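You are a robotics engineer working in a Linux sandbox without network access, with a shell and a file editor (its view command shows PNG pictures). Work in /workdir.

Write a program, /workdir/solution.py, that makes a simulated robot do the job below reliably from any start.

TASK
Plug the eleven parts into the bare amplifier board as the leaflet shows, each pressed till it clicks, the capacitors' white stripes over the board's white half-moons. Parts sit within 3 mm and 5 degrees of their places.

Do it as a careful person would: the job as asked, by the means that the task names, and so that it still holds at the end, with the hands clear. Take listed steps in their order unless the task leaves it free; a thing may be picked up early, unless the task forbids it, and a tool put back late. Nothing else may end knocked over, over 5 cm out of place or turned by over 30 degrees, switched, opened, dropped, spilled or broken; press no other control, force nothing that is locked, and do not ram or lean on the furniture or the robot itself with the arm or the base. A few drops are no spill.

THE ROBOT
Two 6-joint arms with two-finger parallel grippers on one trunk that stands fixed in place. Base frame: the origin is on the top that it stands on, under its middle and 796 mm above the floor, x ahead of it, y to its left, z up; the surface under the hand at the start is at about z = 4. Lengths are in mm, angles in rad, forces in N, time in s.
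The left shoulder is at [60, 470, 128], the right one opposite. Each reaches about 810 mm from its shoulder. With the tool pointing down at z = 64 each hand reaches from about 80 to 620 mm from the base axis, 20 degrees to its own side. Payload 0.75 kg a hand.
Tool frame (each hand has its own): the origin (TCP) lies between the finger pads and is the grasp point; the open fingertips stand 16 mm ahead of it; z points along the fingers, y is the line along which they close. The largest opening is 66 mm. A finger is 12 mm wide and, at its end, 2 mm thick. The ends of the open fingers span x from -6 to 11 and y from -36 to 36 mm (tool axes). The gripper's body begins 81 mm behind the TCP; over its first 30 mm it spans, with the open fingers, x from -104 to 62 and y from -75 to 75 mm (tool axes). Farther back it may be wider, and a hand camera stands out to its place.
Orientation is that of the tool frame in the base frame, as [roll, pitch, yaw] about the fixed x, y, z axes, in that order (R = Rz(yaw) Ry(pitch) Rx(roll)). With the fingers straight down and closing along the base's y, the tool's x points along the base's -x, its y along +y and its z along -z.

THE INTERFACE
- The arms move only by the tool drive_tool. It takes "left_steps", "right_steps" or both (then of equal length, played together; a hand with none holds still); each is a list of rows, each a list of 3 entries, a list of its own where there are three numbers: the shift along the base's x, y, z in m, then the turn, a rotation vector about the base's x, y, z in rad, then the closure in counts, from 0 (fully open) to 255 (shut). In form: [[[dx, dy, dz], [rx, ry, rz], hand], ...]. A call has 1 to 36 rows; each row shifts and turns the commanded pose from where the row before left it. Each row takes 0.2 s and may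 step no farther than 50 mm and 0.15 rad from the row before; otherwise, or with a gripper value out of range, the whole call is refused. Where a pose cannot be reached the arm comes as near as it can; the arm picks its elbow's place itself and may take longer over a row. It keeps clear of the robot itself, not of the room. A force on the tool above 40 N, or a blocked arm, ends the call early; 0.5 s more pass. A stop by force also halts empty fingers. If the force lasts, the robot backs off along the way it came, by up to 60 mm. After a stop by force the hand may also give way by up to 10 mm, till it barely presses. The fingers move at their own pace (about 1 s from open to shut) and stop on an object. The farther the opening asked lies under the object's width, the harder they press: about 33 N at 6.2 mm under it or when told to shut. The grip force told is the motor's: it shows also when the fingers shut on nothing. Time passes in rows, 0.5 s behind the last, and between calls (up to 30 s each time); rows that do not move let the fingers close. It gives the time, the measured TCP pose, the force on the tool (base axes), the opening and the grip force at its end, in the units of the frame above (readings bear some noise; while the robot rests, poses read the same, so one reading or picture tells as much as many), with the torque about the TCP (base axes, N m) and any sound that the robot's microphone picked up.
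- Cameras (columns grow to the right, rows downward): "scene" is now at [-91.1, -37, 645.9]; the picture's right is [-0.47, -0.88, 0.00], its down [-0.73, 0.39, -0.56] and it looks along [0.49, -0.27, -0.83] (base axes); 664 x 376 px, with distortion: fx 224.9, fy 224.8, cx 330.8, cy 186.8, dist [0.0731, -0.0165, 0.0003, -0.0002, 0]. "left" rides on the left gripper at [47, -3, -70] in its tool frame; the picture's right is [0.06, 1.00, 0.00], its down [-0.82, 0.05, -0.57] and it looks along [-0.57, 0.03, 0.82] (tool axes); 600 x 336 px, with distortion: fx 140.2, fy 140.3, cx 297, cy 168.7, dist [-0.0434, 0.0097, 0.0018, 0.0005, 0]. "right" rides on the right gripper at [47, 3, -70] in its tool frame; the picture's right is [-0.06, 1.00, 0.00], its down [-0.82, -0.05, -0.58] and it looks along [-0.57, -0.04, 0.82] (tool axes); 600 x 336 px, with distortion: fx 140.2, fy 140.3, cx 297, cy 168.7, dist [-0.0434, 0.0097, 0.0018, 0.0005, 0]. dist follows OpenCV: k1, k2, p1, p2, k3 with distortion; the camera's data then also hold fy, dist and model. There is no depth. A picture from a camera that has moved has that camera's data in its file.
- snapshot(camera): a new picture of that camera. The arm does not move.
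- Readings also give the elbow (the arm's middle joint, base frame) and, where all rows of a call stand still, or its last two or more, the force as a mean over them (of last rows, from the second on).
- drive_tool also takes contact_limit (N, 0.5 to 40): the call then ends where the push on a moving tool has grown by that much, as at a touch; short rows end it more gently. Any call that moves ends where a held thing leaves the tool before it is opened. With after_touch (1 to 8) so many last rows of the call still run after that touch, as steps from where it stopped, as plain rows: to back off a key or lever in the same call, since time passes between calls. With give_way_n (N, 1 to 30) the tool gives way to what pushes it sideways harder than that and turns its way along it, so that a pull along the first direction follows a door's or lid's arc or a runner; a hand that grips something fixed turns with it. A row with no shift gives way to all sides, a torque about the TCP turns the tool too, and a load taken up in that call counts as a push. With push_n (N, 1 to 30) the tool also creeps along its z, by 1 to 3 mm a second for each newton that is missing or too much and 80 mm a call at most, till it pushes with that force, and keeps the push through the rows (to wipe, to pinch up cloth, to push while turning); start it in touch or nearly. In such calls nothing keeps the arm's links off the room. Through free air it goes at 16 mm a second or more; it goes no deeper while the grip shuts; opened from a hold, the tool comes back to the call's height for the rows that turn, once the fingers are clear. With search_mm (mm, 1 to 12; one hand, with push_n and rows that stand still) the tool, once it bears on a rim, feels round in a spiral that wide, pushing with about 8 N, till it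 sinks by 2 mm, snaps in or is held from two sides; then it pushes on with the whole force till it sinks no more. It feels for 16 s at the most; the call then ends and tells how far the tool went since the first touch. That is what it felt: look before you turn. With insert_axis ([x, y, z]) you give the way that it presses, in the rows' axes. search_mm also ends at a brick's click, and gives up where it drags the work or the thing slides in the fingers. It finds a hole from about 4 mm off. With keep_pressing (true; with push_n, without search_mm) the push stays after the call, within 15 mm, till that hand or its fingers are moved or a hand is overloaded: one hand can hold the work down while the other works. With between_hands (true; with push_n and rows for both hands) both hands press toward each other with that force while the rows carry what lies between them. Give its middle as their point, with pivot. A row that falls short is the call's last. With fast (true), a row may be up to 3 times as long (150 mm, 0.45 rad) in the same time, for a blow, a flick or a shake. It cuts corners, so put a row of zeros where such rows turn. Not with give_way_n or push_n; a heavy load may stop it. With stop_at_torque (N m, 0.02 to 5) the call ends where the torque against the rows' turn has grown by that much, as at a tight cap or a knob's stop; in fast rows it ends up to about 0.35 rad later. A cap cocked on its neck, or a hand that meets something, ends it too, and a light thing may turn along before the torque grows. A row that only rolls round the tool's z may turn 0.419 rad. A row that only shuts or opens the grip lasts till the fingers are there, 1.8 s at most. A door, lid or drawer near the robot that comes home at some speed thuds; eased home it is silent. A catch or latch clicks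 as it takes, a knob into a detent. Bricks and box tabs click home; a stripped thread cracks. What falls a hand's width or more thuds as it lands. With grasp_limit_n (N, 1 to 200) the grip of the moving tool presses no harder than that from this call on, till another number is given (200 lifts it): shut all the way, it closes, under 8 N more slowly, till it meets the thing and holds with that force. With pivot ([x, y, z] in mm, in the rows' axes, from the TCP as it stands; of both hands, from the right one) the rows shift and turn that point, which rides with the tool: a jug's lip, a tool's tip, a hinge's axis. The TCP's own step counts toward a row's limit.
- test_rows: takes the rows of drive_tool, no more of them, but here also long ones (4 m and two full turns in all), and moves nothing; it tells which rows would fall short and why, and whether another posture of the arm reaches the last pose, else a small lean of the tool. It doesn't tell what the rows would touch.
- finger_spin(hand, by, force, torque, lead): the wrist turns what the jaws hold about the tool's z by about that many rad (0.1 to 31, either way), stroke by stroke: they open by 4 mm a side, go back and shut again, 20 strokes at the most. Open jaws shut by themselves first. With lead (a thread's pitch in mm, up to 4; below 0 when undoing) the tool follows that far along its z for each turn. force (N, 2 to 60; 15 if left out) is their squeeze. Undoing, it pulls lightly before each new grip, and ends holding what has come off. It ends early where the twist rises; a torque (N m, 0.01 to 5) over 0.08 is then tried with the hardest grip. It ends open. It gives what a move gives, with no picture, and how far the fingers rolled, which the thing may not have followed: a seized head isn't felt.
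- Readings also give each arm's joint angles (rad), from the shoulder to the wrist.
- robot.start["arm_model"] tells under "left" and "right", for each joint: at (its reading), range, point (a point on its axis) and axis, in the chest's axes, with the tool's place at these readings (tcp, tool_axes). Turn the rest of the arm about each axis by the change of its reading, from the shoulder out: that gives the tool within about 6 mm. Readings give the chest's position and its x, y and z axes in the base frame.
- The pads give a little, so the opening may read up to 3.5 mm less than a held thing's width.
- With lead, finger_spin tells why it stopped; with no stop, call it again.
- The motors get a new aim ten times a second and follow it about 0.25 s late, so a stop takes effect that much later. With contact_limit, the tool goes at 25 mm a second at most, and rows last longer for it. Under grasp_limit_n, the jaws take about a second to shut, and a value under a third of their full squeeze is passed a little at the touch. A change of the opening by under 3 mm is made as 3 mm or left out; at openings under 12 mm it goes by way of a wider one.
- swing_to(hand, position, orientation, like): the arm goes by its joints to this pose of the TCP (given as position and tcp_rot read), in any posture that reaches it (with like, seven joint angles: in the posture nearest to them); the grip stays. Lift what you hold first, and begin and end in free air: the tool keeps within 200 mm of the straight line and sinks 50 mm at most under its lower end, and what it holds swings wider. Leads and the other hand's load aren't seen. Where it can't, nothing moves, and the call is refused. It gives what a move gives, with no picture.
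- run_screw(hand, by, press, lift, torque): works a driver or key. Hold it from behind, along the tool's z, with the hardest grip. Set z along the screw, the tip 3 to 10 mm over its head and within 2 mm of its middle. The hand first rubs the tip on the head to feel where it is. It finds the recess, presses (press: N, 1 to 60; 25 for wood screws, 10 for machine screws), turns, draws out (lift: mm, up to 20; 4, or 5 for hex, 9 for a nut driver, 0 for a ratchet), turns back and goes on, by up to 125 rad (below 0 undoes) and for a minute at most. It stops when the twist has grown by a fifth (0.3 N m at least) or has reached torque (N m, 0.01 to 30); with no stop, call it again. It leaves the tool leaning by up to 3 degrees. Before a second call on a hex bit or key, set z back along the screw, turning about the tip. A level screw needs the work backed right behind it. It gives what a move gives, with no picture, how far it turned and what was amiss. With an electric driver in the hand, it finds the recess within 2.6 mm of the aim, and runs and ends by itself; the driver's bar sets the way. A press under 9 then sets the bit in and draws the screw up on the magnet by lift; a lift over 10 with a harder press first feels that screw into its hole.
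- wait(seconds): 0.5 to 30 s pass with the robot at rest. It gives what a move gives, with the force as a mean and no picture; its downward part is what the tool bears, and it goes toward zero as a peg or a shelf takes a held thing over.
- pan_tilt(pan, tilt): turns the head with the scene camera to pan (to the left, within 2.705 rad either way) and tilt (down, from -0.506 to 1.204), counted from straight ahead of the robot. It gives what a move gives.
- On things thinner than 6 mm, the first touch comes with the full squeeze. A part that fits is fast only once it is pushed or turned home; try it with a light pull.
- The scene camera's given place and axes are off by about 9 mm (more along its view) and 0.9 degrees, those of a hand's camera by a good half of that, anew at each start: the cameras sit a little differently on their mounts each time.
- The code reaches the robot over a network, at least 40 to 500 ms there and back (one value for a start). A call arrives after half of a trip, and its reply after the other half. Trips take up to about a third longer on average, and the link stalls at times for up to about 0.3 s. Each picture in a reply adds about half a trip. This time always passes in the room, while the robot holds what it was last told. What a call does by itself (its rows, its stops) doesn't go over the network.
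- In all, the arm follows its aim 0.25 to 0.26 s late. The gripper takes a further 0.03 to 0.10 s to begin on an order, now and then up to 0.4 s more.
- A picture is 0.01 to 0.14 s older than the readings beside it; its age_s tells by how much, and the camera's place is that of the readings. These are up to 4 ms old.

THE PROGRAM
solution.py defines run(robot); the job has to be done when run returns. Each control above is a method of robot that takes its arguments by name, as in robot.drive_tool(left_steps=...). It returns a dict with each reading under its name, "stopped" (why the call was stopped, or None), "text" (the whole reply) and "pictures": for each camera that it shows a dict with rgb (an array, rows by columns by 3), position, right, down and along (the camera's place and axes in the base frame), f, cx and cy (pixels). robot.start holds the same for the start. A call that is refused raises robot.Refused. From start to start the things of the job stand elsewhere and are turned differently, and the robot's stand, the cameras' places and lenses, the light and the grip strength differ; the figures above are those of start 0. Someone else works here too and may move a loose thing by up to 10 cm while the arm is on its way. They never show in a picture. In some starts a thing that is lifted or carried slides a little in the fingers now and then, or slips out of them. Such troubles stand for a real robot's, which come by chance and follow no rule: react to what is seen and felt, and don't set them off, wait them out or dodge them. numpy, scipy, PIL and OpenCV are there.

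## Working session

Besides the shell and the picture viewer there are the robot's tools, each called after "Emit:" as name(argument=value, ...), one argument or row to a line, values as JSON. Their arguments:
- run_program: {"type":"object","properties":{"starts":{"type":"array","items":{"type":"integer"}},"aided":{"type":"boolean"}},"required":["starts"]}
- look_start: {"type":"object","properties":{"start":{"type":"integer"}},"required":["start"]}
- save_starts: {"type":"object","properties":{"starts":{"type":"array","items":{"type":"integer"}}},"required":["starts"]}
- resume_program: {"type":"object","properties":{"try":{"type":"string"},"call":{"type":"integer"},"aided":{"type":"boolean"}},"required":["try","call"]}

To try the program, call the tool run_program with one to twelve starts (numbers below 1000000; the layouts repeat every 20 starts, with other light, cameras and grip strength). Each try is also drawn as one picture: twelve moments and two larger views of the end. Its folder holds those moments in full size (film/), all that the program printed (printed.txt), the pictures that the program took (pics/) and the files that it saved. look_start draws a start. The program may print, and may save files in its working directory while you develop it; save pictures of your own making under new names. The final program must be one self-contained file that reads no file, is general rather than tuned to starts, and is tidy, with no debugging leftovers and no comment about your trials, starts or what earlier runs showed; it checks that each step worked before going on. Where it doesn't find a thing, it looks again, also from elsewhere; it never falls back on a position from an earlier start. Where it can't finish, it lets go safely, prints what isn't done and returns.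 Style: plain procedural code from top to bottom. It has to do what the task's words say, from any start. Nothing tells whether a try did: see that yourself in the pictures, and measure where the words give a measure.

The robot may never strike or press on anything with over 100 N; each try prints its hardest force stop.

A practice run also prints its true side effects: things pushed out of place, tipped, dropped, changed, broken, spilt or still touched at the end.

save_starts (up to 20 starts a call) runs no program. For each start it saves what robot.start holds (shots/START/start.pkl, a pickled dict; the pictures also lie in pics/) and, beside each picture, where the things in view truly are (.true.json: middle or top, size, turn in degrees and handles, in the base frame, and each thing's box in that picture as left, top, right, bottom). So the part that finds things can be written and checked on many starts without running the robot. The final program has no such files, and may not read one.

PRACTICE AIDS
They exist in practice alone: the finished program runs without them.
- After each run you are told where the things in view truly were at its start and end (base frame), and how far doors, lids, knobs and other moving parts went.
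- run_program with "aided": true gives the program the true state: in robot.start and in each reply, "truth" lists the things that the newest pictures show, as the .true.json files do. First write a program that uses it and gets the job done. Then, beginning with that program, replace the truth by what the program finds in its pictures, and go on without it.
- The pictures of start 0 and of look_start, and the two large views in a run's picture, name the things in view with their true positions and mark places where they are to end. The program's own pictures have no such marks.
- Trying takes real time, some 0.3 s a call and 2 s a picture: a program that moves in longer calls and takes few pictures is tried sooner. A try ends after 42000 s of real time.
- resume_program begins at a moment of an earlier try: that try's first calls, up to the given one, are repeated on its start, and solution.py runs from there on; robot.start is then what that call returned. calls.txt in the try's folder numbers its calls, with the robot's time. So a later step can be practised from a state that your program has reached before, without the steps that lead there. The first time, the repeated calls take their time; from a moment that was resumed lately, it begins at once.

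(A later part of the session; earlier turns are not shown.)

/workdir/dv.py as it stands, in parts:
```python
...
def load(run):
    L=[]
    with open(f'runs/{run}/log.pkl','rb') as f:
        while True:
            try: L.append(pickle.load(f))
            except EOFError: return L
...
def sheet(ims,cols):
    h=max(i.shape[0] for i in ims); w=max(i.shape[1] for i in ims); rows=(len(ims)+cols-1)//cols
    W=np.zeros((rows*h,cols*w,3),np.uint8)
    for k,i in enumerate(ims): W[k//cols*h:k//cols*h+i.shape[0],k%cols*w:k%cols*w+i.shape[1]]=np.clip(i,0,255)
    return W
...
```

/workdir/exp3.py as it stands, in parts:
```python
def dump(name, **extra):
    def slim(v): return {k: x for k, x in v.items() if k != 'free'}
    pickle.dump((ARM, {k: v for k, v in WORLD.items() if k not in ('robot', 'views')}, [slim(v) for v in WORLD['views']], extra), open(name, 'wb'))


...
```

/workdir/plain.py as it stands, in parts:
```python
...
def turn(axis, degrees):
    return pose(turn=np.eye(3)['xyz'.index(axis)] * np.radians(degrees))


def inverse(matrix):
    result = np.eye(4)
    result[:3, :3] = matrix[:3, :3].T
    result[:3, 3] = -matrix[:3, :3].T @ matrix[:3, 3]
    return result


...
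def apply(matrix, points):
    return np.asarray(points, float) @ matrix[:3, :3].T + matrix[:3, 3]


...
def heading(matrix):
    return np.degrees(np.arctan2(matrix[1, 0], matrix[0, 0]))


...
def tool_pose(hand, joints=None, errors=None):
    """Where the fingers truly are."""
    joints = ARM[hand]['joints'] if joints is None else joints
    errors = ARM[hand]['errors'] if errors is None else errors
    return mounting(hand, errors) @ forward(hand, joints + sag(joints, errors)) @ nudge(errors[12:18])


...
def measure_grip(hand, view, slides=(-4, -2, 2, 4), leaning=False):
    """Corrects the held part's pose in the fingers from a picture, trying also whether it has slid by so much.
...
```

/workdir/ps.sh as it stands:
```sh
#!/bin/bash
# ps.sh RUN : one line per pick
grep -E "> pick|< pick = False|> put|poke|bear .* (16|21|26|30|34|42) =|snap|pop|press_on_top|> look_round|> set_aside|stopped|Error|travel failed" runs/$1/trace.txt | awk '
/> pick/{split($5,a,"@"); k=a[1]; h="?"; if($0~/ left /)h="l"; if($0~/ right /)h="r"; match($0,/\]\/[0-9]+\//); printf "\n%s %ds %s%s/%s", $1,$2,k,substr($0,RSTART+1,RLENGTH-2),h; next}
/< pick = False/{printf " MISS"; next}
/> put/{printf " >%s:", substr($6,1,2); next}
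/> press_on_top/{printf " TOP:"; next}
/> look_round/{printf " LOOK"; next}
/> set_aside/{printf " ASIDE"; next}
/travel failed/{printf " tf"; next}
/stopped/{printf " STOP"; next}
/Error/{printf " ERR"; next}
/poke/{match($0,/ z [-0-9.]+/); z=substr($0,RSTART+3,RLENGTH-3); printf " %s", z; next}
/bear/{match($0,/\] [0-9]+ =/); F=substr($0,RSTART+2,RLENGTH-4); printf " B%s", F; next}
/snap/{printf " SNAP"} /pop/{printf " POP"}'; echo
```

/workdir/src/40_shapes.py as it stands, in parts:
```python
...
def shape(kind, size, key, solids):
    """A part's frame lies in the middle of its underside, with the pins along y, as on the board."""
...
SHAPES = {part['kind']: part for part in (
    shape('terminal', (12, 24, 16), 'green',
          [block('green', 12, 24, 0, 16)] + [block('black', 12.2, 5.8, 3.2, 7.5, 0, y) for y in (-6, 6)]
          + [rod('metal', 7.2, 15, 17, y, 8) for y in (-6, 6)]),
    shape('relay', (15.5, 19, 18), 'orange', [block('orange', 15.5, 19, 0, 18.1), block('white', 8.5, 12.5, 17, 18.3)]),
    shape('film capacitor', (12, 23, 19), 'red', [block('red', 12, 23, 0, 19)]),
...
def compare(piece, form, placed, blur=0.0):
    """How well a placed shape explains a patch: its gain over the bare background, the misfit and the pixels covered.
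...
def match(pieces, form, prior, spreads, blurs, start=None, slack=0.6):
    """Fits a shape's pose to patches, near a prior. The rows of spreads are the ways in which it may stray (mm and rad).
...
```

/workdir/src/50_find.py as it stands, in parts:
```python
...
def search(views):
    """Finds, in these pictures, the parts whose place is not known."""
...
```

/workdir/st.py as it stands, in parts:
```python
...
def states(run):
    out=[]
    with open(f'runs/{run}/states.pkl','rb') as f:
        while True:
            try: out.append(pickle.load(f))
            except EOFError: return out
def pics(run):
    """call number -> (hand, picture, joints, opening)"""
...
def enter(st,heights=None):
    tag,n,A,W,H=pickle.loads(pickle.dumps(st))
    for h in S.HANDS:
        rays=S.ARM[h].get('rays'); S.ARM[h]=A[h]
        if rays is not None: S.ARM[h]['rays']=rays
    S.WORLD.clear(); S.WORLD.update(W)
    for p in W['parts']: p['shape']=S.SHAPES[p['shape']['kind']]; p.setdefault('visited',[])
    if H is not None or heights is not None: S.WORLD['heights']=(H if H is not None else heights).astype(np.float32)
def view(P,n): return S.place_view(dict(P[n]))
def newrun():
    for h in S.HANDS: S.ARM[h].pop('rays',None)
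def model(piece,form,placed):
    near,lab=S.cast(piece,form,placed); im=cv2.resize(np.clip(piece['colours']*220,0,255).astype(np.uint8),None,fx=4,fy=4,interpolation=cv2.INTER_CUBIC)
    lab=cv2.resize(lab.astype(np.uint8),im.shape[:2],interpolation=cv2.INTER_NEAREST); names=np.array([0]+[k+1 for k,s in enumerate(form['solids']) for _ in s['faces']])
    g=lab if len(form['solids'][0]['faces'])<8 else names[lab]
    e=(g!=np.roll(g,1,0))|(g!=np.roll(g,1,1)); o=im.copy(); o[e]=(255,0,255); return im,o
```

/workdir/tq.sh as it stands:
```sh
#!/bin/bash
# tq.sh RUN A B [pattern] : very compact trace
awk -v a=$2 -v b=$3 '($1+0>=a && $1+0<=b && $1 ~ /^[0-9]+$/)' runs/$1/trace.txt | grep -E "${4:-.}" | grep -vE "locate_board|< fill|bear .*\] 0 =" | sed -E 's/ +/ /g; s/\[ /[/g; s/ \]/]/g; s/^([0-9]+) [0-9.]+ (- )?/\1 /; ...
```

View /workdir/k5.png

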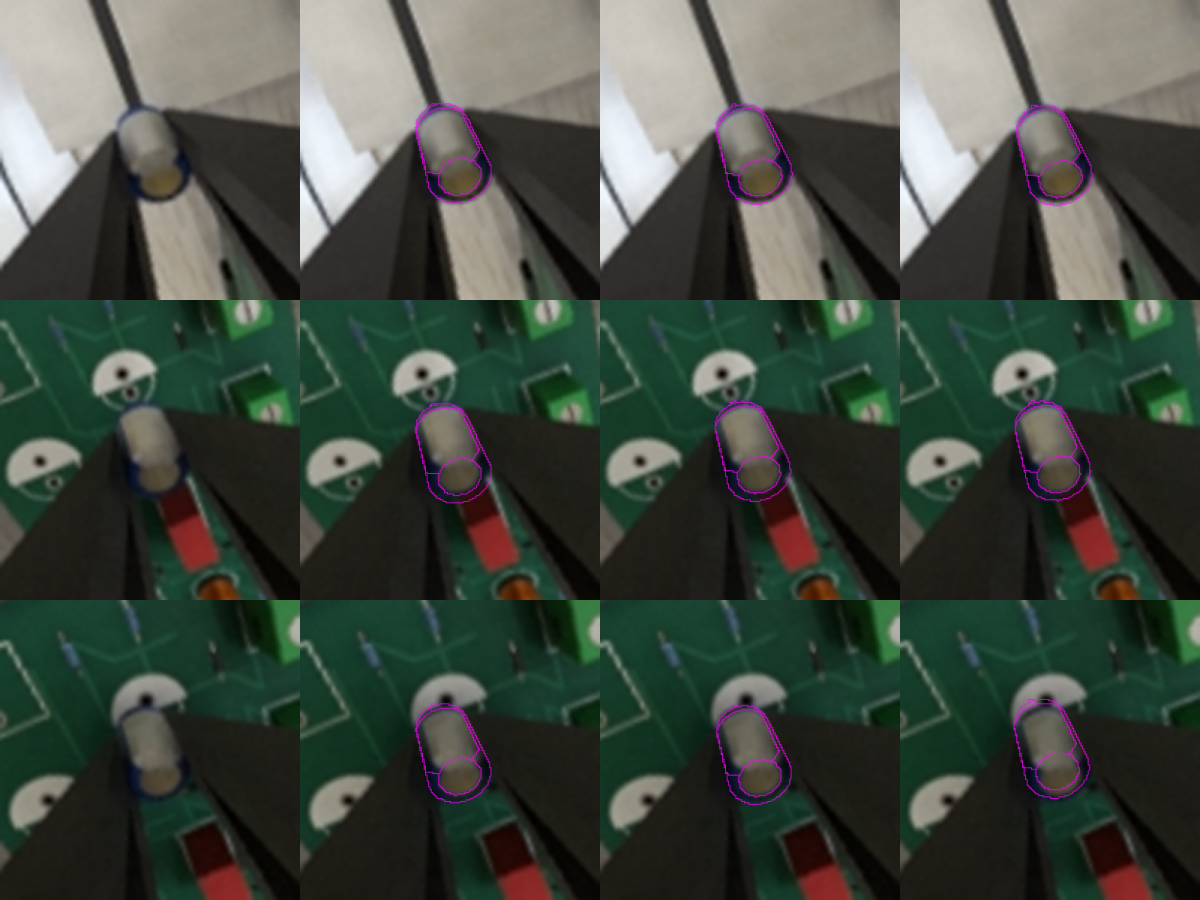

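```bash
cd /workdir; cat > u11.py <<'E'
import glob,re,numpy as np,sys
for d in sorted(sum([glob.glob('runs/%s_*'%a) for a in sys.argv[1:]],[])):
    kind=None; prev=None; out=[]
    for l in open(d+'/trace.txt'):
        m=re.search(r'> pick (\w+)',l)
        if m: kind=m[1]; prev=None
        if 'poke' in l: prev=None
        if 'left the tool' in l: out.append('%s %s SLIPPED'%(l.split()[0],kind))
        if 'measure_grip' in l and 'TR d' in l:
            t=re.search(r'TR d\[(.*?)\] yaw (\S+) \S+ tilt (\d+)/(\d+)',l); v=np.array(t[1].split()+[t[2],t[3],t[4]],float)
            dd=np.array(re.search(r'None \[(.*?)\]',l)[1].split(),float)
            if prev is not None and v[5]<10 and (abs(v[3]-prev[3])>4 and prev[5]<10 or abs(v[2]-prev[2])>2.2 or v[4]>3): out.append('%s %s dz%.1f yaw %d>%d tilt %d fit%s'%(l.split()[0],kind,v[2]-prev[2],prev[3],v[3],v[4],dd))
            prev=v
    print(d[-3:],'; '.join(out))
E
python3 u11.py 014 015
```

```text
100 414 blue dz3.4 yaw -89>8 tilt 2 fit[-0.2  0.   0.2]
103 343 blue dz3.0 yaw -89>17 tilt 1 fit[ 0.1  0.1 -0.1]
104 
105 
109 139 termi dz2.6 yaw -48>-1 tilt 1 fit[ 0.1 -0.  -0.1]; 250 relay dz3.2 yaw -65>-1 tilt 1 fit[ 0.1 -0.1 -0.1]; 437 blue dz3.6 yaw 89>-5 tilt 2 fit[-0.3 -0.   0.3]; 553 coole dz-3.4 yaw -1>-1 tilt 0 fit[ 1.4  0.1 -0. ]
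110 281 film dz2.8 yaw 85>-1 tilt 1 fit[ 0.1  0.1 -0.1]
111 520 blue dz3.5 yaw 87>-17 tilt 2 fit[-0.2 -0.   0.2]; 694 tall dz-1.4 yaw -8>-8 tilt 9 fit[ 0.1  0.1 -0. ]
114 
115 
116 322 blue dz6.2 yaw 84>-14 tilt 2 fit[-0.1 -0.   0.1]
118 88 termi dz-3.8 yaw 0>0 tilt 0 fit[ 0.8  0.1 -0. ]; 321 blue dz2.6 yaw -84>-2 tilt 2 fit[-1.7  0.1  1.8]
119 115 termi dz3.8 yaw 14>0 tilt 1 fit[-1.4 -0.   1.5]
120 
123 221 film SLIPPED; 472 blue dz-3.0 yaw -2>-17 tilt 0 fit[ 0.4 -0.   0.2]; 529 blue dz-0.2 yaw -43>-45 tilt 30 fit[-0.  0. -0.]; 556 blue dz-0.9 yaw -47>-46 tilt 31 fit[ 0.4 -0.  -0. ]; 579 blue dz0.8 yaw -46>-46 tilt 32 fit[ 0.4  0.  -0. ]; 602 blue dz0.4 yaw -47>-47 tilt 33 fit[ 0.5  0.  -0. ]
124 443 coole dz-3.0 yaw 0>0 tilt 0 fit[-4.  -0.  -2.3]; 470 coole dz-0.2 yaw 0>0 tilt 12 fit[-0.  0.  0.]
127 342 blue dz2.9 yaw 89>0 tilt 1 fit[ 0.2 -0.   0.1]; 367 blue dz-2.1 yaw -4>-14 tilt 1 fit[0.7 0.1 0.4]; 398 coole dz-2.9 yaw -1>-1 tilt 2 fit[0.5 0.1 0.3]
128 
129 
130 165 relay dz-2.9 yaw 0>-1 tilt 0 fit[ 1.3 -0.   0.7]; 224 film dz2.7 yaw -41>-1 tilt 0 fit[ 0.1 -0.1  0.1]
131 
134 
135 
136 
137 
```

```bash
cd /workdir; ./tq.sh 015_start127 359 386; ./tq.sh 015_start127 394 406 "grip|poke"; ./tq.sh 015_start130 160 170 "grip|poke|put";  ./tq.sh 014_start118 84 94 "grip|poke|put"; ./tq.sh 014_start109 549 558 "grip|poke|put"; for s in 120 127 129 131 135 136 137; do echo "== $s"; ./ps.sh 015_start$s | grep -E "MISS|LOOK|TOP|ASIDE|STOP|tf|(>.*>)|( [-0-9.]+){5}"; done
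```

```text
359 refit True [-0.2 0.4 0] [0 0 0.5]TR d[-3 -0.5 0.2] yaw -2 (97) tilt 0/1 g0.60 m1.02
361 refit True [0.1 0.2 0] [0 0 -0.2]TR d[-3.1 -0.7 0.2] yaw -2 (97) tilt 0/1 g0.47 m0.68
362 miss [-0.4 0 0.2]
363 open 0 op 11.6
364 < pick 
365 grip [-0.1 -0.1 -0.1] [0 0 -1.2] op 11.6 g0.82 m0.99 TR d[-3 -0.1 -0.6] yaw -4 (96) tilt 0/1
365 > put right boardT[355.4 -198.2 25.2]/0/0
367 grip view [4] = None [0.7 0.1 0.4] [0 0 -1.5] op 11.6 g1.26 m0.57 TR d[-0.3 1 -2.7] yaw -14 (-102) tilt 1/0
367 tb 12 [0.2 0.1 0.1] [0 0 -0.1]
370 B 10 [0 0 0] F17 yaw -92.2 Mz -0.04
370 poke [3.95 0.21 0] z 8.1 F17
371 grip view [-2 2] = None [-1.2 -0.1 0] [0 0 -1.4] op 11.6 g1.33 m0.16 TR d[-0.4 -0.4 0] yaw -16 (-104) tilt 1/0
371 tb 3 [-0.1 -0.1 0.1] [0 0 0]
373 B 10 [0 0 0] F15 yaw -93.8 Mz -0.01
373 poke [-0.55 1.03 -0.01] z 5.9 F15
375 B 10 [-0.1 -0.1 -0.1] F17 yaw -93.5 Mz -0.02
375 poke [1.3 -0.88 0] z 5.8 F17
377 B 10 [0 0 0] F18 yaw -93.5 Mz -0.02
377 poke [-0.7 -0.06 0] z 5.8 F18
379 B 10 [0 0.1 -0.1] F16 yaw -93.3 Mz 0.06
379 poke [0.48 -0.36 -0.01] z 7.0 F16
381 B 10 [-0.5 -0.3 -2.2] F14 yaw -92.7 Mz 0.10
381 poke [0.85 1.14 0] z 4.8 F14
382 B 14 [0 -0.3 -1.1] F17 yaw -92.2 Mz 0.13
383 !! right snap None 
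383 B 14 [-0.1 -0.6 -4.3] F11 yaw -91.7 Mz 0.10
383 work_in -0.14 
385 open 23.80 op 23.6
386 < put 
386 > fill 7
386 plan coole@T[389.9 -393.8 16]/0/5 7 = plan(1.06 right w17) 
386 > pick coole@T[389.9 -393.8 16]/0/5 right T[3.4 0 22]/180/180 17.00
396 grip [-1.4 0.1 -0.8] [0 0 0] op 15.8 g0.94 m0.72 TR d[-2.1 -0.9 -0.5] yaw -1 (-85) tilt 0/0
398 grip view [4] = None [0.5 0.1 0.3] [0 0 0] op 15.8 g1.12 m1.07 TR d[-2.4 0.1 -3.4] yaw -1 (90) tilt 2/0
401 poke [3.32 0.09 0] z 9.3 F16
403 poke [-4.56 0.74 0] z 9.2 F16
404 grip view [-2 2] = None [-2.1 -0.2 0] [0 0 0] op 15.8 g1.20 m1.26 TR d[0.9 0.1 0] yaw -0 (90) tilt 2/0
406 poke [0.69 0.77 0] z 1.6 F5
162 grip [0.1 0 0.1] [0 0 0] op 14.4 g2.50 m0.53 TR d[1.1 -1.6 0.6] yaw -0 (-90) tilt 0/0
162 > put left boardT[316.6 -80.9 25.6]/0/0
165 grip view [4] = None [1.3 0 0.7] [0 0 0] op 14.4 g2.21 m0.48 TR d[0.5 -1.5 -2.3] yaw -1 (-90) tilt 0/1
168 poke [3.79 -0.42 0] z 8.2 F17
169 grip view [-2 2] = None [-1.7 0.1 0.5] [0 0 0] op 14.4 g2.01 m0.35 TR d[0.4 0.6 0] yaw -1 (-90) tilt 1/0
 85 189.2 - grip [0 0 0] [0 0 0] op 22.8 g1.99 m0.81 TR d[1.1 -0.1 -0.3] yaw 0 (-90) tilt 0/0
 85 189.2 > put right boardT[316.2 -138.7 25.5]/0/0
 88 193.9 - grip [0.8 0.1 0] [0 0 0] op 22.8 g1.02 m0.23 TR d[1.3 -1 -4.1] yaw 0 (-90) tilt 0/0
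 91 200.3 - poke [2.7 0.34 0] z 7.5 F16
 92 200.3 - grip [-0.4 0 0] [0 0 0] op 22.8 g1.22 m0.24 TR d[0.9 -0.3 0] yaw 0 (-90) tilt 0/0
 94 206.1 - poke [0.97 -1.88 0] z 6.9 F15
551 grip [0.3 0 0] [0 0 0] op 15.8 g1.73 m0.30 TR d[-1.7 0.1 1.1] yaw -1 (-92) tilt 0/0
551 > put right boardT[390 -167.4 25.6]/0/-179
553 grip [1.4 0.1 0] [0 0 0] op 15.8 g1.70 m0.74 TR d[-1.6 -0.1 -2.3] yaw -1 (90) tilt 0/0
556 poke [4.79 0.9 0] z 8.1 F17
557 grip [-1.4 -0.1 0] [0 0 0] op 15.8 g2.20 m0.57 TR d[-0.3 -0.5 0] yaw -0 (90) tilt 0/0
== 120
371 751s blue/0/r >bo: 5.9 5.5 5.2 SNAP B16 LOOK
== 127
355 730s blue/0/r >bo: 8.1 5.9 5.8 5.8 7.0 4.8 SNAP
484 990s tall/0/r >bo: 4.7 5.6 6.2 6.0 5.6 6.3 6.0 5.7 >bo: 6.2 5.0 B16 SNAP B16
== 129
378 792s blue/90/r >sl: 5.4 6.0 6.0 6.2 6.0 5.9 6.0 6.0 >sl: 6.3 0.2
446 922s coole/0/r MISS
507 1053s tall/0/r >bo: 5.5 5.3 B16 B21 B26 B26 TOP: B16 SNAP B16
== 131
134 298s relay/0/r >bo: 6.0 3.7 B16 SNAP B21 LOOK
412 910s blue/0/r >bo: 5.8 5.0 B16 B21 TOP: B16 SNAP B21
== 135
103 215s termi/179/r ASIDE
323 634s blue/0/r >bo: 4.6 4.7 SNAP LOOK
437 865s tall/0/r >bo: 4.9 3.1 SNAP B16 LOOK
543 1131s tall/90/r >sl: 5.5 5.9 5.9 5.8 6.1 2.4
== 136
== 137
381 811s tall/0/r >bo: 4.9 5.6 4.3 B16 B21 B21 B26 TOP: B16 SNAP B21
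479 1025s tall/0/r >bo: 4.6 5.9 5.6 5.8 5.6 5.5 6.5 5.6 >bo: 5.9 5.9 6.7 6.3 5.7 6.2 5.5 B16 SNAP B21
```

```bash
cd /workdir; cat > u12.py <<'E'
from st import *
import glob,re,sys
OUT=[]
_m=S.best_match
def m(*a,**k):
    global F; r=_m(*a,**k); F=(a[0],a[2],a[3],r[0]); return r
S.best_match=m
for d in sorted(glob.glob('runs/014_*')+glob.glob('runs/015_*')):
    run=d[5:]; ST=states(run); P=pics(run); L={}; newrun()
    for l in open(d+'/trace.txt'):
        mm=re.match(r'\s*(\d+)\s+[\d.]+\s+- (measure_grip) (.*)',l)
        if mm: L[int(mm[1])]=mm[3]
    for st in ST:
        if st[0]!='measure_grip' or st[1] not in P or st[1] not in L: continue
        l=L[st[1]]; h=l.split()[0]; held=st[2][h]['held']
        t=re.search(r'TR d\[(.*?)\] yaw (\S+) \((\S+)\) tilt (\d+)/(\d+)',l)
        if not t or held['shape']['kind'] not in S.STRIPED or int(t[4])>5 or int(t[5])>5: continue
        enter(st); S.measure_grip(h,view(P,st[1]),[]); pieces,prior,spreads,T=F; W=S.tool_pose(h)
        e=(float(t[3])+90-S.heading(W@T)+90)%180-90
        OUT.append((run[-3:],st[1],held['shape']['kind'],pieces,T,e,held['straight'],W))
pickle.dump(OUT,open('roll.pkl','wb')); print(len(OUT))
E
python3 u12.py; cat > u13.py <<'E'
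from st import *
O=pickle.load(open('roll.pkl','rb'))
for kind in S.STRIPED:
    for straight in (True,False):
        e=np.array([o[5] for o in O if o[2]==kind and bool(o[6])==straight]); print(kind,straight,len(e),np.percentile(e,[5,25,50,75,95]))
# where the stripe faces in the hand
import collections
print(collections.Counter((o[2][:4],int(round(np.degrees(np.arctan2(-o[4][1,1],-o[4][0,1]))/45))*45,int(round(np.degrees(np.arccos(-o[4][2,2]))/15))*15) for o in O))
print([(o[0],o[1],o[2][:4],round(o[5])) for o in O if abs(o[5])>5])
E
python3 u13.py
```

```text
273
blue capacitor True 15 [-2.42  0.15  1.36  2.01  4.43]
blue capacitor False 115 [-13.35  -5.29  -2.26   2.76  16.55]
tall capacitor True 115 [-4.4  -1.28 -0.39  0.2   1.51]
tall capacitor False 28 [-6.63 -5.21 -3.94 -1.05  4.67]
Counter({('tall', 0, 0): 69, ('blue', 0, 0): 45, ('tall', 0, 15): 30, ('blue', 180, 45): 24, ('blue', -180, 45): 19, ('tall', 45, 0): 15, ('tall', -180, 0): 13, ('blue', -180, 0): 12, ('blue', 180, 0): 9, ('tall', -45, 15): 6, ('blue', 0, 15): 6, ('tall', 90, 45): 4, ('tall', 180, 45): 4, ('blue', 135, 30): 3, ('blue', -135, 45): 3, ('blue', 135, 15): 3, ('blue', 135, 45): 2, ('blue', 90, 45): 2, ('blue', 45, 45): 2, ('tall', 135, 45): 2})
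[('100', 414, 'blue', 7), ('103', 343, 'blue', 17), ('103', 351, 'blue', 16), ('103', 367, 'blue', 15), ('103', 370, 'blue', 15), ('103', 378, 'blue', 13), ('103', 409, 'blue', -10), ('103', 412, 'blue', -9), ('103', 416, 'blue', -7), ('103', 432, 'blue', -7), ('104', 587, 'blue', 11), ('104', 595, 'blue', 8), ('104', 627, 'blue', -6), ('104', 634, 'blue', -5), ('105', 330, 'blue', -6), ('105', 333, 'blue', -6), ('105', 455, 'tall', -5), ('109', 513, 'blue', -8), ('109', 515, 'blue', -7), ('111', 520, 'blue', -16), ('111', 528, 'blue', -17), ('111', 667, 'tall', -8), ('111', 670, 'tall', -7), ('111', 679, 'tall', -7), ('111', 682, 'tall', -7), ('116', 322, 'blue', -13), ('116', 333, 'blue', -13), ('116', 336, 'blue', -10), ('116', 348, 'blue', -7), ('116', 371, 'blue', 7), ('120', 384, 'blue', -6), ('120', 388, 'blue', -7), ('123', 472, 'blue', -17), ('123', 476, 'blue', -18), ('123', 681, 'blue', 6), ('123', 699, 'blue', -6), ('123', 701, 'blue', -9), ('123', 705, 'blue', -9), ('124', 418, 'blue', 6), ('127', 367, 'blue', -14), ('127', 371, 'blue', -16), ('129', 390, 'blue', 26), ('129', 394, 'blue', 24), ('129', 410, 'blue', 23), ('129', 413, 'blue', 20), ('129', 417, 'blue', 19), ('131', 400, 'blue', 10), ('131', 404, 'blue', 10), ('131', 424, 'blue', -5), ('131', 428, 'blue', -7), ('131', 544, 'tall', -7), ('131', 548, 'tall', -7), ('131', 568, 'tall', -5), ('131', 573, 'tall', -6), ('134', 299, 'blue', -7), ('135', 555, 'tall', 8), ('135', 559, 'tall', 5), ('136', 342, 'blue', 7), ('136', 361, 'blue', -6), ('136', 365, 'blue', -8), ('137', 497, 'tall', -5), ('137', 513, 'tall', -5), ('137', 516, 'tall', -6), ('137', 520, 'tall', -5)]
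```

```bash
cd /workdir; cat > u14.py <<'E'
from st import *
import sys
O=pickle.load(open('roll.pkl','rb')); want=sys.argv[1].split(','); out=[]
for s,n,kind,pieces,T,e,straight,W in O:
    if '%s:%d'%(s,n) not in want: continue
    form=S.SHAPES[kind]; p=dict(pieces[0]); p['colours']=np.clip(p['colours'],0,2)**0.5
    Tt=T@S.turn('z',e); im,o=model(p,form,Tt); k=im.shape[0]; c=slice(k//5,k-k//5)
    im,o=[cv2.resize(x[c,c],(200,200),interpolation=cv2.INTER_CUBIC) for x in (im,o)]
    cv2.putText(im,'%s:%d e%.0f'%(s,n,e),(1,12),0,.42,(255,0,0),1); out+=[im,o]
cv2.imwrite('k4.png',sheet(out,8)[...,::-1])
E
python3 u14.py 103:343,103:351,103:409,104:587,109:513,111:520,111:667,116:322,123:476,123:701,127:371,129:390,131:400,131:544,136:365,137:516
```

```text
(no output)
```

View /workdir/k4.png

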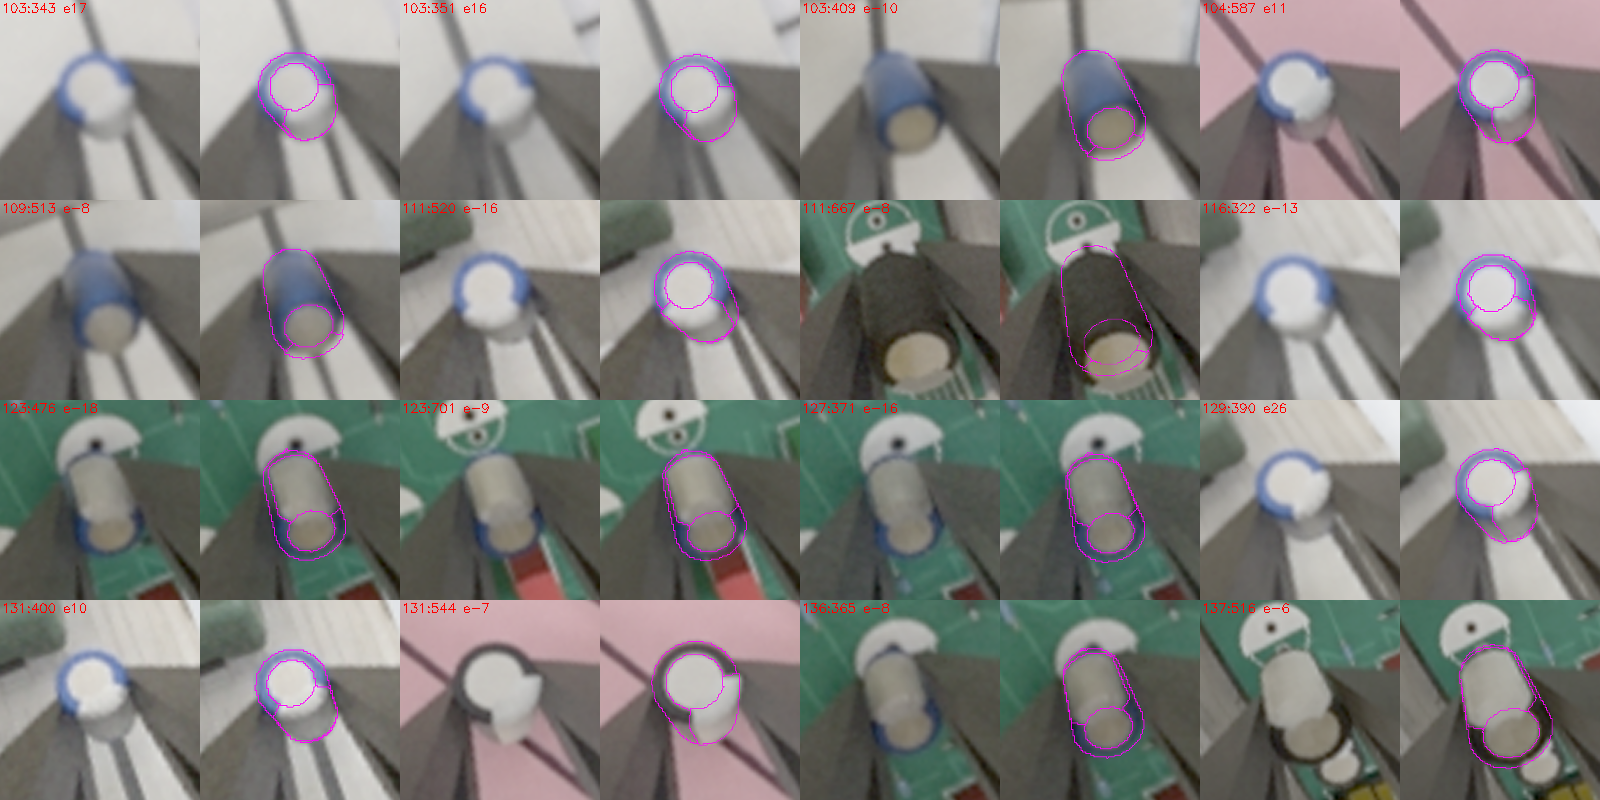

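```bash
cd /workdir; cat > u15.py <<'E'
from st import *
import sys,time
O=pickle.load(open('roll.pkl','rb'))
A=np.arange(-36,37,3.)
def ring(piece,form,T):
    """whiteness round the can: side and top rim"""
    R,Hh=form['size'][0]/2,form['solids'][0]['corners'][:,2].max(); th=np.arange(0,360,3.)
    d=np.c_[np.cos(np.radians(th)),np.sin(np.radians(th)),0*th]
    pts=np.array([d*R*0.84+(0,0,Hh)]+[d*R+(0,0,z) for z in np.linspace(7,Hh-2,5)])
    loc=S.apply(S.inverse(piece['camera'])@T,pts); uv=loc[...,:2]/loc[...,2:]/piece['pitch']+len(piece['shown'])//2
    uv=uv.astype(np.float32); col=cv2.remap(piece['colours'].astype(np.float32),uv[...,0],uv[...,1],cv2.INTER_LINEAR); sh=cv2.remap(piece['shown'].astype(np.float32),uv[...,0],uv[...,1],cv2.INTER_LINEAR)>.9
    cam=S.apply(S.inverse(T),piece['camera'][:3,3]); v=cam-pts; v/=np.linalg.norm(v,axis=-1,keepdims=True)
    facing=np.r_[v[:1,:,2],(v[1:]*d).sum(-1)]
    return th,col,sh,facing
if __name__=='__main__':
    R=[]
    for s,n,kind,pieces,T,e,straight,W in O:
        form=S.SHAPES[kind]; p=pieces[0]
        sc=np.array([S.compare(p,form,T@S.turn('z',a))[0] for a in A])
        R.append((s,n,kind,e,straight,sc,ring(p,form,T),np.degrees(np.arccos(-T[2,2])),T[1,1],-T[0,1]))
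    pickle.dump(R,open('roll2.pkl','wb'))
E
time python3 u15.py; cat > u16.py <<'E'
from st import *
R=pickle.load(open('roll2.pkl','rb')); A=np.arange(-36,37,3.)
def group(r): return r[2][:4]+(' tilt' if r[7]>25 else ' front' if r[9]>0.5 else ' back')
def report(name,f):
    G={}
    for r in R: G.setdefault(group(r),[]).append(r[3]-f(r))
    print('%-22s'%name,' | '.join('%s n%d %.1f/%.1f/%.0f'%(k,len(v),np.median(v),np.std(v),abs(np.array(v)).max()) for k,v in sorted(G.items())))
def soft(sc,t):
    w=np.exp((sc-sc.max())/t); return w@A/w.sum()
report('now',lambda r:0)
for t in (3,10): report('gain %d'%t,lambda r:soft(r[5][:,0],t)); report('misfit %d'%t,lambda r:soft(-r[5][:,1]/r[5][:,2]*r[5][12,2],t))
def byring(r,side,mode,hw=53.5):
    th,col,sh,facing=r[6]
    x=np.log(col[...,0]+0.03) if mode=='log' else col[...,0]**.5 if mode=='sqrt' else col[...,0] if mode=='lin' else np.log((col[...,0]+.02)/(col[...,2]+.02)) if r[2][0]=='b' else col[...,0]**.5
    w=sh*np.clip(facing,0,1)**2; w[1:]*=side; sc=[]
    for a in A:
        m=np.tanh((hw-abs((th-a+90+180)%360-180))/10); tot=0
        for rows in (slice(0,1),slice(1,None)):
            ww=w[rows]; 
            if ww.sum()<1e-3: continue
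            mm=m-(ww*m).sum()/ww.sum(); tot+=max((ww*mm*x[rows]).sum(),0)**2/((ww*mm*mm).sum()+.3)
        sc.append(tot)
    sc=np.array(sc); return soft(sc/sc.max(),0.01)
for mode in ('log','sqrt','lin','chroma'):
    for side in (0,0.3,1): report('%s %.1f'%(mode,side),lambda r:byring(r,side,mode))
E
python3 u16.py
```

```text
now                    blue back n24 -3.4/2.9/10 | blue front n51 -2.9/5.4/18 | blue tilt n55 2.0/9.5/26 | tall back n16 -0.5/3.1/8 | tall front n117 -0.5/1.8/6 | tall tilt n10 1.7/5.2/8
gain 3                 blue back n24 -0.4/8.0/27 | blue front n51 -4.5/6.5/28 | blue tilt n55 2.5/6.5/29 | tall back n16 2.6/7.4/16 | tall front n117 -3.2/3.3/8 | tall tilt n10 -2.4/3.3/7
misfit 3               blue back n24 1.1/5.8/17 | blue front n51 -4.2/3.5/12 | blue tilt n55 2.4/7.1/33 | tall back n16 2.6/5.2/13 | tall front n117 -3.4/2.7/7 | tall tilt n10 -1.4/3.6/7
gain 10                blue back n24 -0.2/5.9/17 | blue front n51 -1.7/5.1/19 | blue tilt n55 3.0/5.7/20 | tall back n16 2.5/6.5/15 | tall front n117 -3.0/2.7/7 | tall tilt n10 -1.1/3.1/7
misfit 10              blue back n24 0.6/4.5/10 | blue front n51 -1.7/3.7/11 | blue tilt n55 2.1/6.3/27 | tall back n16 2.1/5.1/13 | tall front n117 -3.1/2.5/6 | tall tilt n10 -0.3/3.2/7
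log 0.0                blue back n24 -0.5/5.2/16 | blue front n51 1.8/6.6/14 | blue tilt n55 3.1/9.0/31 | tall back n16 0.6/5.6/15 | tall front n117 -0.4/4.1/9 | tall tilt n10 -1.6/5.3/9
log 0.3                blue back n24 -0.5/5.2/16 | blue front n51 1.8/6.7/14 | blue tilt n55 3.1/9.0/31 | tall back n16 0.8/5.5/15 | tall front n117 0.5/3.4/9 | tall tilt n10 -1.6/5.3/9
log 1.0                blue back n24 -0.5/5.2/16 | blue front n51 1.7/7.1/21 | blue tilt n55 2.9/9.0/31 | tall back n16 1.0/5.4/15 | tall front n117 1.5/3.1/9 | tall tilt n10 -1.6/5.3/9
sqrt 0.0               blue back n24 0.4/5.3/15 | blue front n51 0.3/6.3/14 | blue tilt n55 3.6/9.0/31 | tall back n16 0.8/5.5/15 | tall front n117 -0.9/3.9/9 | tall tilt n10 -1.6/5.4/9
sqrt 0.3               blue back n24 0.4/5.3/15 | blue front n51 0.3/6.5/17 | blue tilt n55 3.6/9.0/31 | tall back n16 1.0/5.5/15 | tall front n117 -0.3/3.3/9 | tall tilt n10 -1.6/5.4/9
sqrt 1.0               blue back n24 0.4/5.3/15 | blue front n51 0.1/7.3/24 | blue tilt n55 3.1/9.0/31 | tall back n16 1.5/5.4/15 | tall front n117 0.4/3.2/8 | tall tilt n10 -1.6/5.4/9
lin 0.0                blue back n24 1.6/5.7/15 | blue front n51 -1.6/6.3/17 | blue tilt n55 3.7/9.0/31 | tall back n16 1.0/5.6/15 | tall front n117 -1.2/3.8/9 | tall tilt n10 -1.6/5.7/9
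lin 0.3                blue back n24 1.6/5.7/15 | blue front n51 -1.4/6.6/22 | blue tilt n55 3.7/9.0/31 | tall back n16 1.3/5.6/15 | tall front n117 -1.0/3.5/9 | tall tilt n10 -1.6/5.6/9
lin 1.0                blue back n24 1.6/5.7/15 | blue front n51 -0.9/8.0/27 | blue tilt n55 3.8/9.0/31 | tall back n16 2.0/5.5/15 | tall front n117 -0.7/3.7/9 | tall tilt n10 -1.6/5.6/9
chroma 0.0             blue back n24 -4.3/7.0/17 | blue front n51 nan/nan/nan | blue tilt n55 2.2/7.7/29 | tall back n16 0.8/5.5/15 | tall front n117 -0.9/3.9/9 | tall tilt n10 -1.6/5.4/9
chroma 0.3             blue back n24 -4.3/7.0/17 | blue front n51 0.5/10.1/36 | blue tilt n55 2.2/7.7/29 | tall back n16 1.0/5.5/15 | tall front n117 -0.3/3.3/9 | tall tilt n10 -1.6/5.4/9
chroma 1.0             blue back n24 -4.3/7.0/17 | blue front n51 0.7/10.7/36 | blue tilt n55 2.2/7.7/29 | tall back n16 1.5/5.4/15 | tall front n117 0.4/3.2/8 | tall tilt n10 -1.6/5.4/9
real	1m7.153s
user	1m5.682s
sys	0m0.158s
/workdir/u16.py:23: RuntimeWarning: invalid value encountered in divide
  sc=np.array(sc); return soft(sc/sc.max(),0.01)
```

```bash
cd /workdir; cat >> u16.py <<'E'
print()
print(' '.join('%s:%d %.0f/%.0f/%.0f'%(r[0],r[1],r[3],byring(r,0,'sqrt'),soft(r[5][:,0],10)) for r in R if group(r)=='blue tilt'))
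print(' '.join('%s:%d %.0f/%.0f/%.0f'%(r[0],r[1],r[3],byring(r,0,'sqrt'),soft(-r[5][:,1]/r[5][:,2]*r[5][12,2],10)) for r in R if group(r)=='blue front'))
E
python3 u16.py 2>/dev/null | tail -2
```

```text
100:414 7/5/7 100:422 4/3/4 103:343 17/7/9 103:351 16/7/8 103:367 15/7/7 103:370 15/4/6 103:378 13/2/6 104:587 11/15/12 104:595 8/14/5 105:296 -1/-4/-5 105:304 -2/-6/-3 109:437 -5/-10/-9 109:446 -5/-11/-10 111:520 -16/-20/-21 111:528 -17/-21/-21 115:311 1/-30/-12 115:313 1/-28/-16 115:318 2/-23/-18 116:322 -13/-20/-17 116:333 -13/-21/-18 116:336 -10/-17/-16 116:348 -7/-15/-13 116:351 -4/-8/-5 116:360 -2/-8/-7 116:363 3/-3/0 116:371 7/2/3 118:321 -2/2/-7 118:329 -3/3/-13 119:309 4/-3/5 119:314 5/0/7 120:360 2/8/6 120:364 2/11/7 123:446 0/1/1 123:450 1/1/5 123:677 3/-2/-0 123:681 6/0/1 124:397 -3/-8/-5 124:401 -2/-7/-3 127:342 0/13/5 127:347 0/16/9 128:421 -1/-2/-3 128:425 -1/-0/-4 129:390 26/29/26 129:394 24/27/27 129:410 23/28/19 129:413 20/25/24 129:417 19/23/19 130:438 4/13/13 130:443 2/14/11 131:400 10/15/11 131:404 10/14/12 134:271 -3/5/1 134:275 1/8/3 136:337 5/0/-3 136:342 7/4/1
104:627 -6/-0/-6 104:629 -4/0/-1 104:634 -5/-1/-1 115:345 4/5/5 115:348 4/5/7 115:352 4/4/7 116:388 1/-9/-1 116:390 -0/-8/1 116:394 -3/-9/-1 118:349 -0/-8/-2 118:352 -3/-4/-1 118:357 -4/-2/-2 120:382 -3/4/2 120:384 -6/0/-2 120:388 -7/-1/-1 123:470 -2/-1/-3 123:472 -17/-4/-7 123:476 -18/-4/-7 123:699 -6/9/-1 123:701 -9/-4/-4 123:705 -9/-6/-4 124:418 6/2/7 124:420 4/2/4 124:424 3/-1/5 127:365 -4/2/1 127:367 -14/-3/-4 127:371 -16/-9/-5 128:443 0/-0/-2 128:445 -1/-3/-3 128:449 -3/-3/-4 129:434 3/-10/0 129:436 3/-3/4 129:440 -0/-10/-1 130:460 -3/-6/-2 130:462 -3/-7/-3 130:466 -3/-8/-2 131:422 -3/-9/-2 131:424 -5/-9/-1 131:428 -7/-7/-2 134:293 -3/-1/1 134:295 -5/-5/-1 134:299 -7/-11/-5 135:310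 0/4/-1 135:312 0/11/-1 135:316 0/11/-0 135:334 2/-4/-1 135:336 2/-3/-0 135:341 2/-3/-4 136:359 -2/1/-0 136:361 -6/-7/-0 136:365 -8/-8/-4
```

```bash
cd /workdir; cat > u17.py <<'E'
from st import *
import sys,time
O=pickle.load(open('roll.pkl','rb')); part=int(sys.argv[1])
A=np.arange(-30,31,6.); R=[]
for k,(s,n,kind,pieces,T,e,straight,W) in enumerate(O):
    if k%2!=part: continue
    form=S.SHAPES[kind]; sp=np.diag((0.7,0.3,0.3,0.002,0.002,0.002)); res=[]
    for g in (1,0.5):
        p=[dict(pieces[0],colours=pieces[0]['colours'])] if g==1 else [dict(pieces[0],colours=pieces[0]['colours']*np.float32(1/np.clip(np.percentile(pieces[0]['colours'][17:-17,17:-17].max(2),90),.3,1)))]
        res.append(np.array([S.match(p,form,T@S.turn('z',a),sp,(0,0,0),None,0.2)[1] for a in A]))
    R.append((s,n,kind,e,straight,res,None,np.degrees(np.arccos(-T[2,2])),T[1,1],-T[0,1]))
pickle.dump(R,open('roll3_%d.pkl'%part,'wb'))
E
time (python3 u17.py 0 & python3 u17.py 1; wait); cat > u18.py <<'E'
from st import *
R=pickle.load(open('roll3_0.pkl','rb'))+pickle.load(open('roll3_1.pkl','rb')); A=np.arange(-30,31,6.); R.sort(key=lambda r:r[:2])
def group(r): return r[2][:4]+(' tilt' if r[7]>25 else ' front' if r[9]>0.5 else ' back')
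def report(name,f):
    G={}
    for r in R: G.setdefault(group(r),[]).append(r[3]-f(r))
    print('%-16s'%name,' | '.join('%s %.1f/%.1f/%.0f'%(k,np.median(v),np.std(v),abs(np.array(v)).max()) for k,v in sorted(G.items())),'| big',[round(f(r)) for r in R if r[3]<-13 and r[7]<25])
def soft(sc,t,sig=1e3):
    w=np.exp((sc-sc.max())/t)/(1+(A/sig)**2); return w@A/w.sum()
report('now',lambda r:0)
for k in (0,1):
  for t in (5,10,20):
    report('%d gain %d'%(k,t),lambda r:soft(r[5][k][:,0],t)); report('%d misfit %d'%(k,t),lambda r:soft(-r[5][k][:,1]/r[5][k][:,2]*r[5][k][5,2],t)); report('%d both %d'%(k,t),lambda r:soft(r[5][k][:,0]-2*r[5][k][:,1]/r[5][k][:,2]*r[5][k][5,2],t*2))
E
python3 u18.py
```

```text
now              blue back -3.4/2.9/10 | blue front -2.9/5.4/18 | blue tilt 2.0/9.5/26 | tall back -0.5/3.1/8 | tall front -0.5/1.8/6 | tall tilt 1.7/5.2/8 | big [0, 0, 0, 0]
0 gain 5         blue back 0.4/7.2/21 | blue front -2.5/4.6/13 | blue tilt 3.9/6.5/24 | tall back 3.7/10.7/31 | tall front -3.5/3.7/11 | tall tilt -3.9/3.6/7 | big [-9, -12, -1, -4]
0 misfit 5       blue back 1.3/4.9/10 | blue front -2.6/3.3/10 | blue tilt 2.8/5.9/20 | tall back 2.5/9.4/29 | tall front -3.9/3.2/8 | tall tilt -2.9/3.7/7 | big [-8, -8, -4, -5]
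0 both 5         blue back 0.2/5.7/16 | blue front -3.0/3.6/12 | blue tilt 3.1/6.3/25 | tall back 1.8/9.8/31 | tall front -3.9/3.4/8 | tall tilt -3.8/3.7/7 | big [-9, -11, -2, -5]
0 gain 10        blue back -1.3/5.7/15 | blue front -1.3/4.3/12 | blue tilt 2.7/5.6/18 | tall back 2.5/9.9/29 | tall front -3.0/3.2/9 | tall tilt -3.4/3.5/8 | big [-7, -8, -2, -4]
0 misfit 10      blue back 0.3/4.1/9 | blue front -1.4/3.5/11 | blue tilt 2.5/5.2/17 | tall back 1.7/9.0/28 | tall front -3.5/3.0/7 | tall tilt -2.1/3.5/7 | big [-7, -7, -4, -6]
0 both 10        blue back -0.2/4.8/12 | blue front -1.9/3.6/11 | blue tilt 3.5/5.7/19 | tall back 1.3/9.5/30 | tall front -3.4/3.2/8 | tall tilt -3.4/3.6/7 | big [-8, -8, -3, -5]
0 gain 20        blue back -2.7/4.4/10 | blue front -0.4/4.5/12 | blue tilt 2.4/5.1/14 | tall back 2.5/8.9/26 | tall front -2.1/2.8/8 | tall tilt -0.8/3.5/9 | big [-6, -6, -3, -5]
0 misfit 20      blue back -1.5/3.5/9 | blue front -0.3/4.0/13 | blue tilt 2.3/4.6/13 | tall back 1.3/8.2/26 | tall front -2.7/2.6/7 | tall tilt -0.5/3.3/7 | big [-6, -6, -5, -5]
0 both 20        blue back -0.6/4.0/9 | blue front -0.8/3.8/12 | blue tilt 2.4/4.9/15 | tall back 1.9/9.0/28 | tall front -2.9/2.8/7 | tall tilt -1.7/3.4/7 | big [-7, -6, -4, -5]
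1 gain 5         blue back -0.0/6.9/20 | blue front -3.2/4.2/12 | blue tilt 3.9/6.7/24 | tall back -0.1/11.5/28 | tall front -3.5/4.0/12 | tall tilt -3.9/3.5/7 | big [-10, -12, -3, -4]
1 misfit 5       blue back 2.3/4.9/11 | blue front -3.5/3.3/13 | blue tilt 2.9/6.0/23 | tall back 1.8/9.2/20 | tall front -3.9/3.5/11 | tall tilt -2.4/3.7/7 | big [-9, -11, -5, -3]
1 both 5         blue back 1.0/5.7/13 | blue front -3.6/3.7/13 | blue tilt 3.2/6.3/25 | tall back 1.5/9.8/21 | tall front -3.9/3.8/12 | tall tilt -2.5/3.7/7 | big [-10, -15, -4, -3]
1 gain 10        blue back -0.8/5.7/14 | blue front -2.6/4.2/12 | blue tilt 3.2/5.8/19 | tall back -0.2/10.9/27 | tall front -3.1/3.7/11 | tall tilt -3.2/3.4/8 | big [-9, -9, -3, -4]
1 misfit 10      blue back 0.9/4.3/10 | blue front -2.4/3.5/13 | blue tilt 2.5/5.4/20 | tall back 1.1/8.9/21 | tall front -3.5/3.3/11 | tall tilt -2.1/3.6/7 | big [-8, -9, -5, -3]
1 both 10        blue back -0.2/5.0/12 | blue front -2.9/3.6/13 | blue tilt 3.4/5.8/19 | tall back 1.4/9.8/22 | tall front -3.8/3.6/11 | tall tilt -2.8/3.6/7 | big [-9, -11, -4, -3]
1 gain 20        blue back -1.5/4.8/10 | blue front -1.4/4.3/11 | blue tilt 2.8/5.2/15 | tall back 0.9/9.9/26 | tall front -2.7/3.1/10 | tall tilt -0.8/3.4/9 | big [-7, -8, -4, -5]
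1 misfit 20      blue back 0.1/3.9/9 | blue front -1.3/3.8/12 | blue tilt 2.5/4.7/14 | tall back 0.8/8.3/22 | tall front -2.9/2.9/9 | tall tilt -0.5/3.3/7 | big [-7, -7, -5, -4]
1 both 20        blue back -1.0/4.4/10 | blue front -1.9/3.6/12 | blue tilt 2.8/5.0/16 | tall back 1.1/9.3/23 | tall front -3.2/3.3/11 | tall tilt -1.7/3.4/7 | big [-7, -8, -4, -4]
real	1m32.799s
user	2m58.831s
sys	0m0.406s
```

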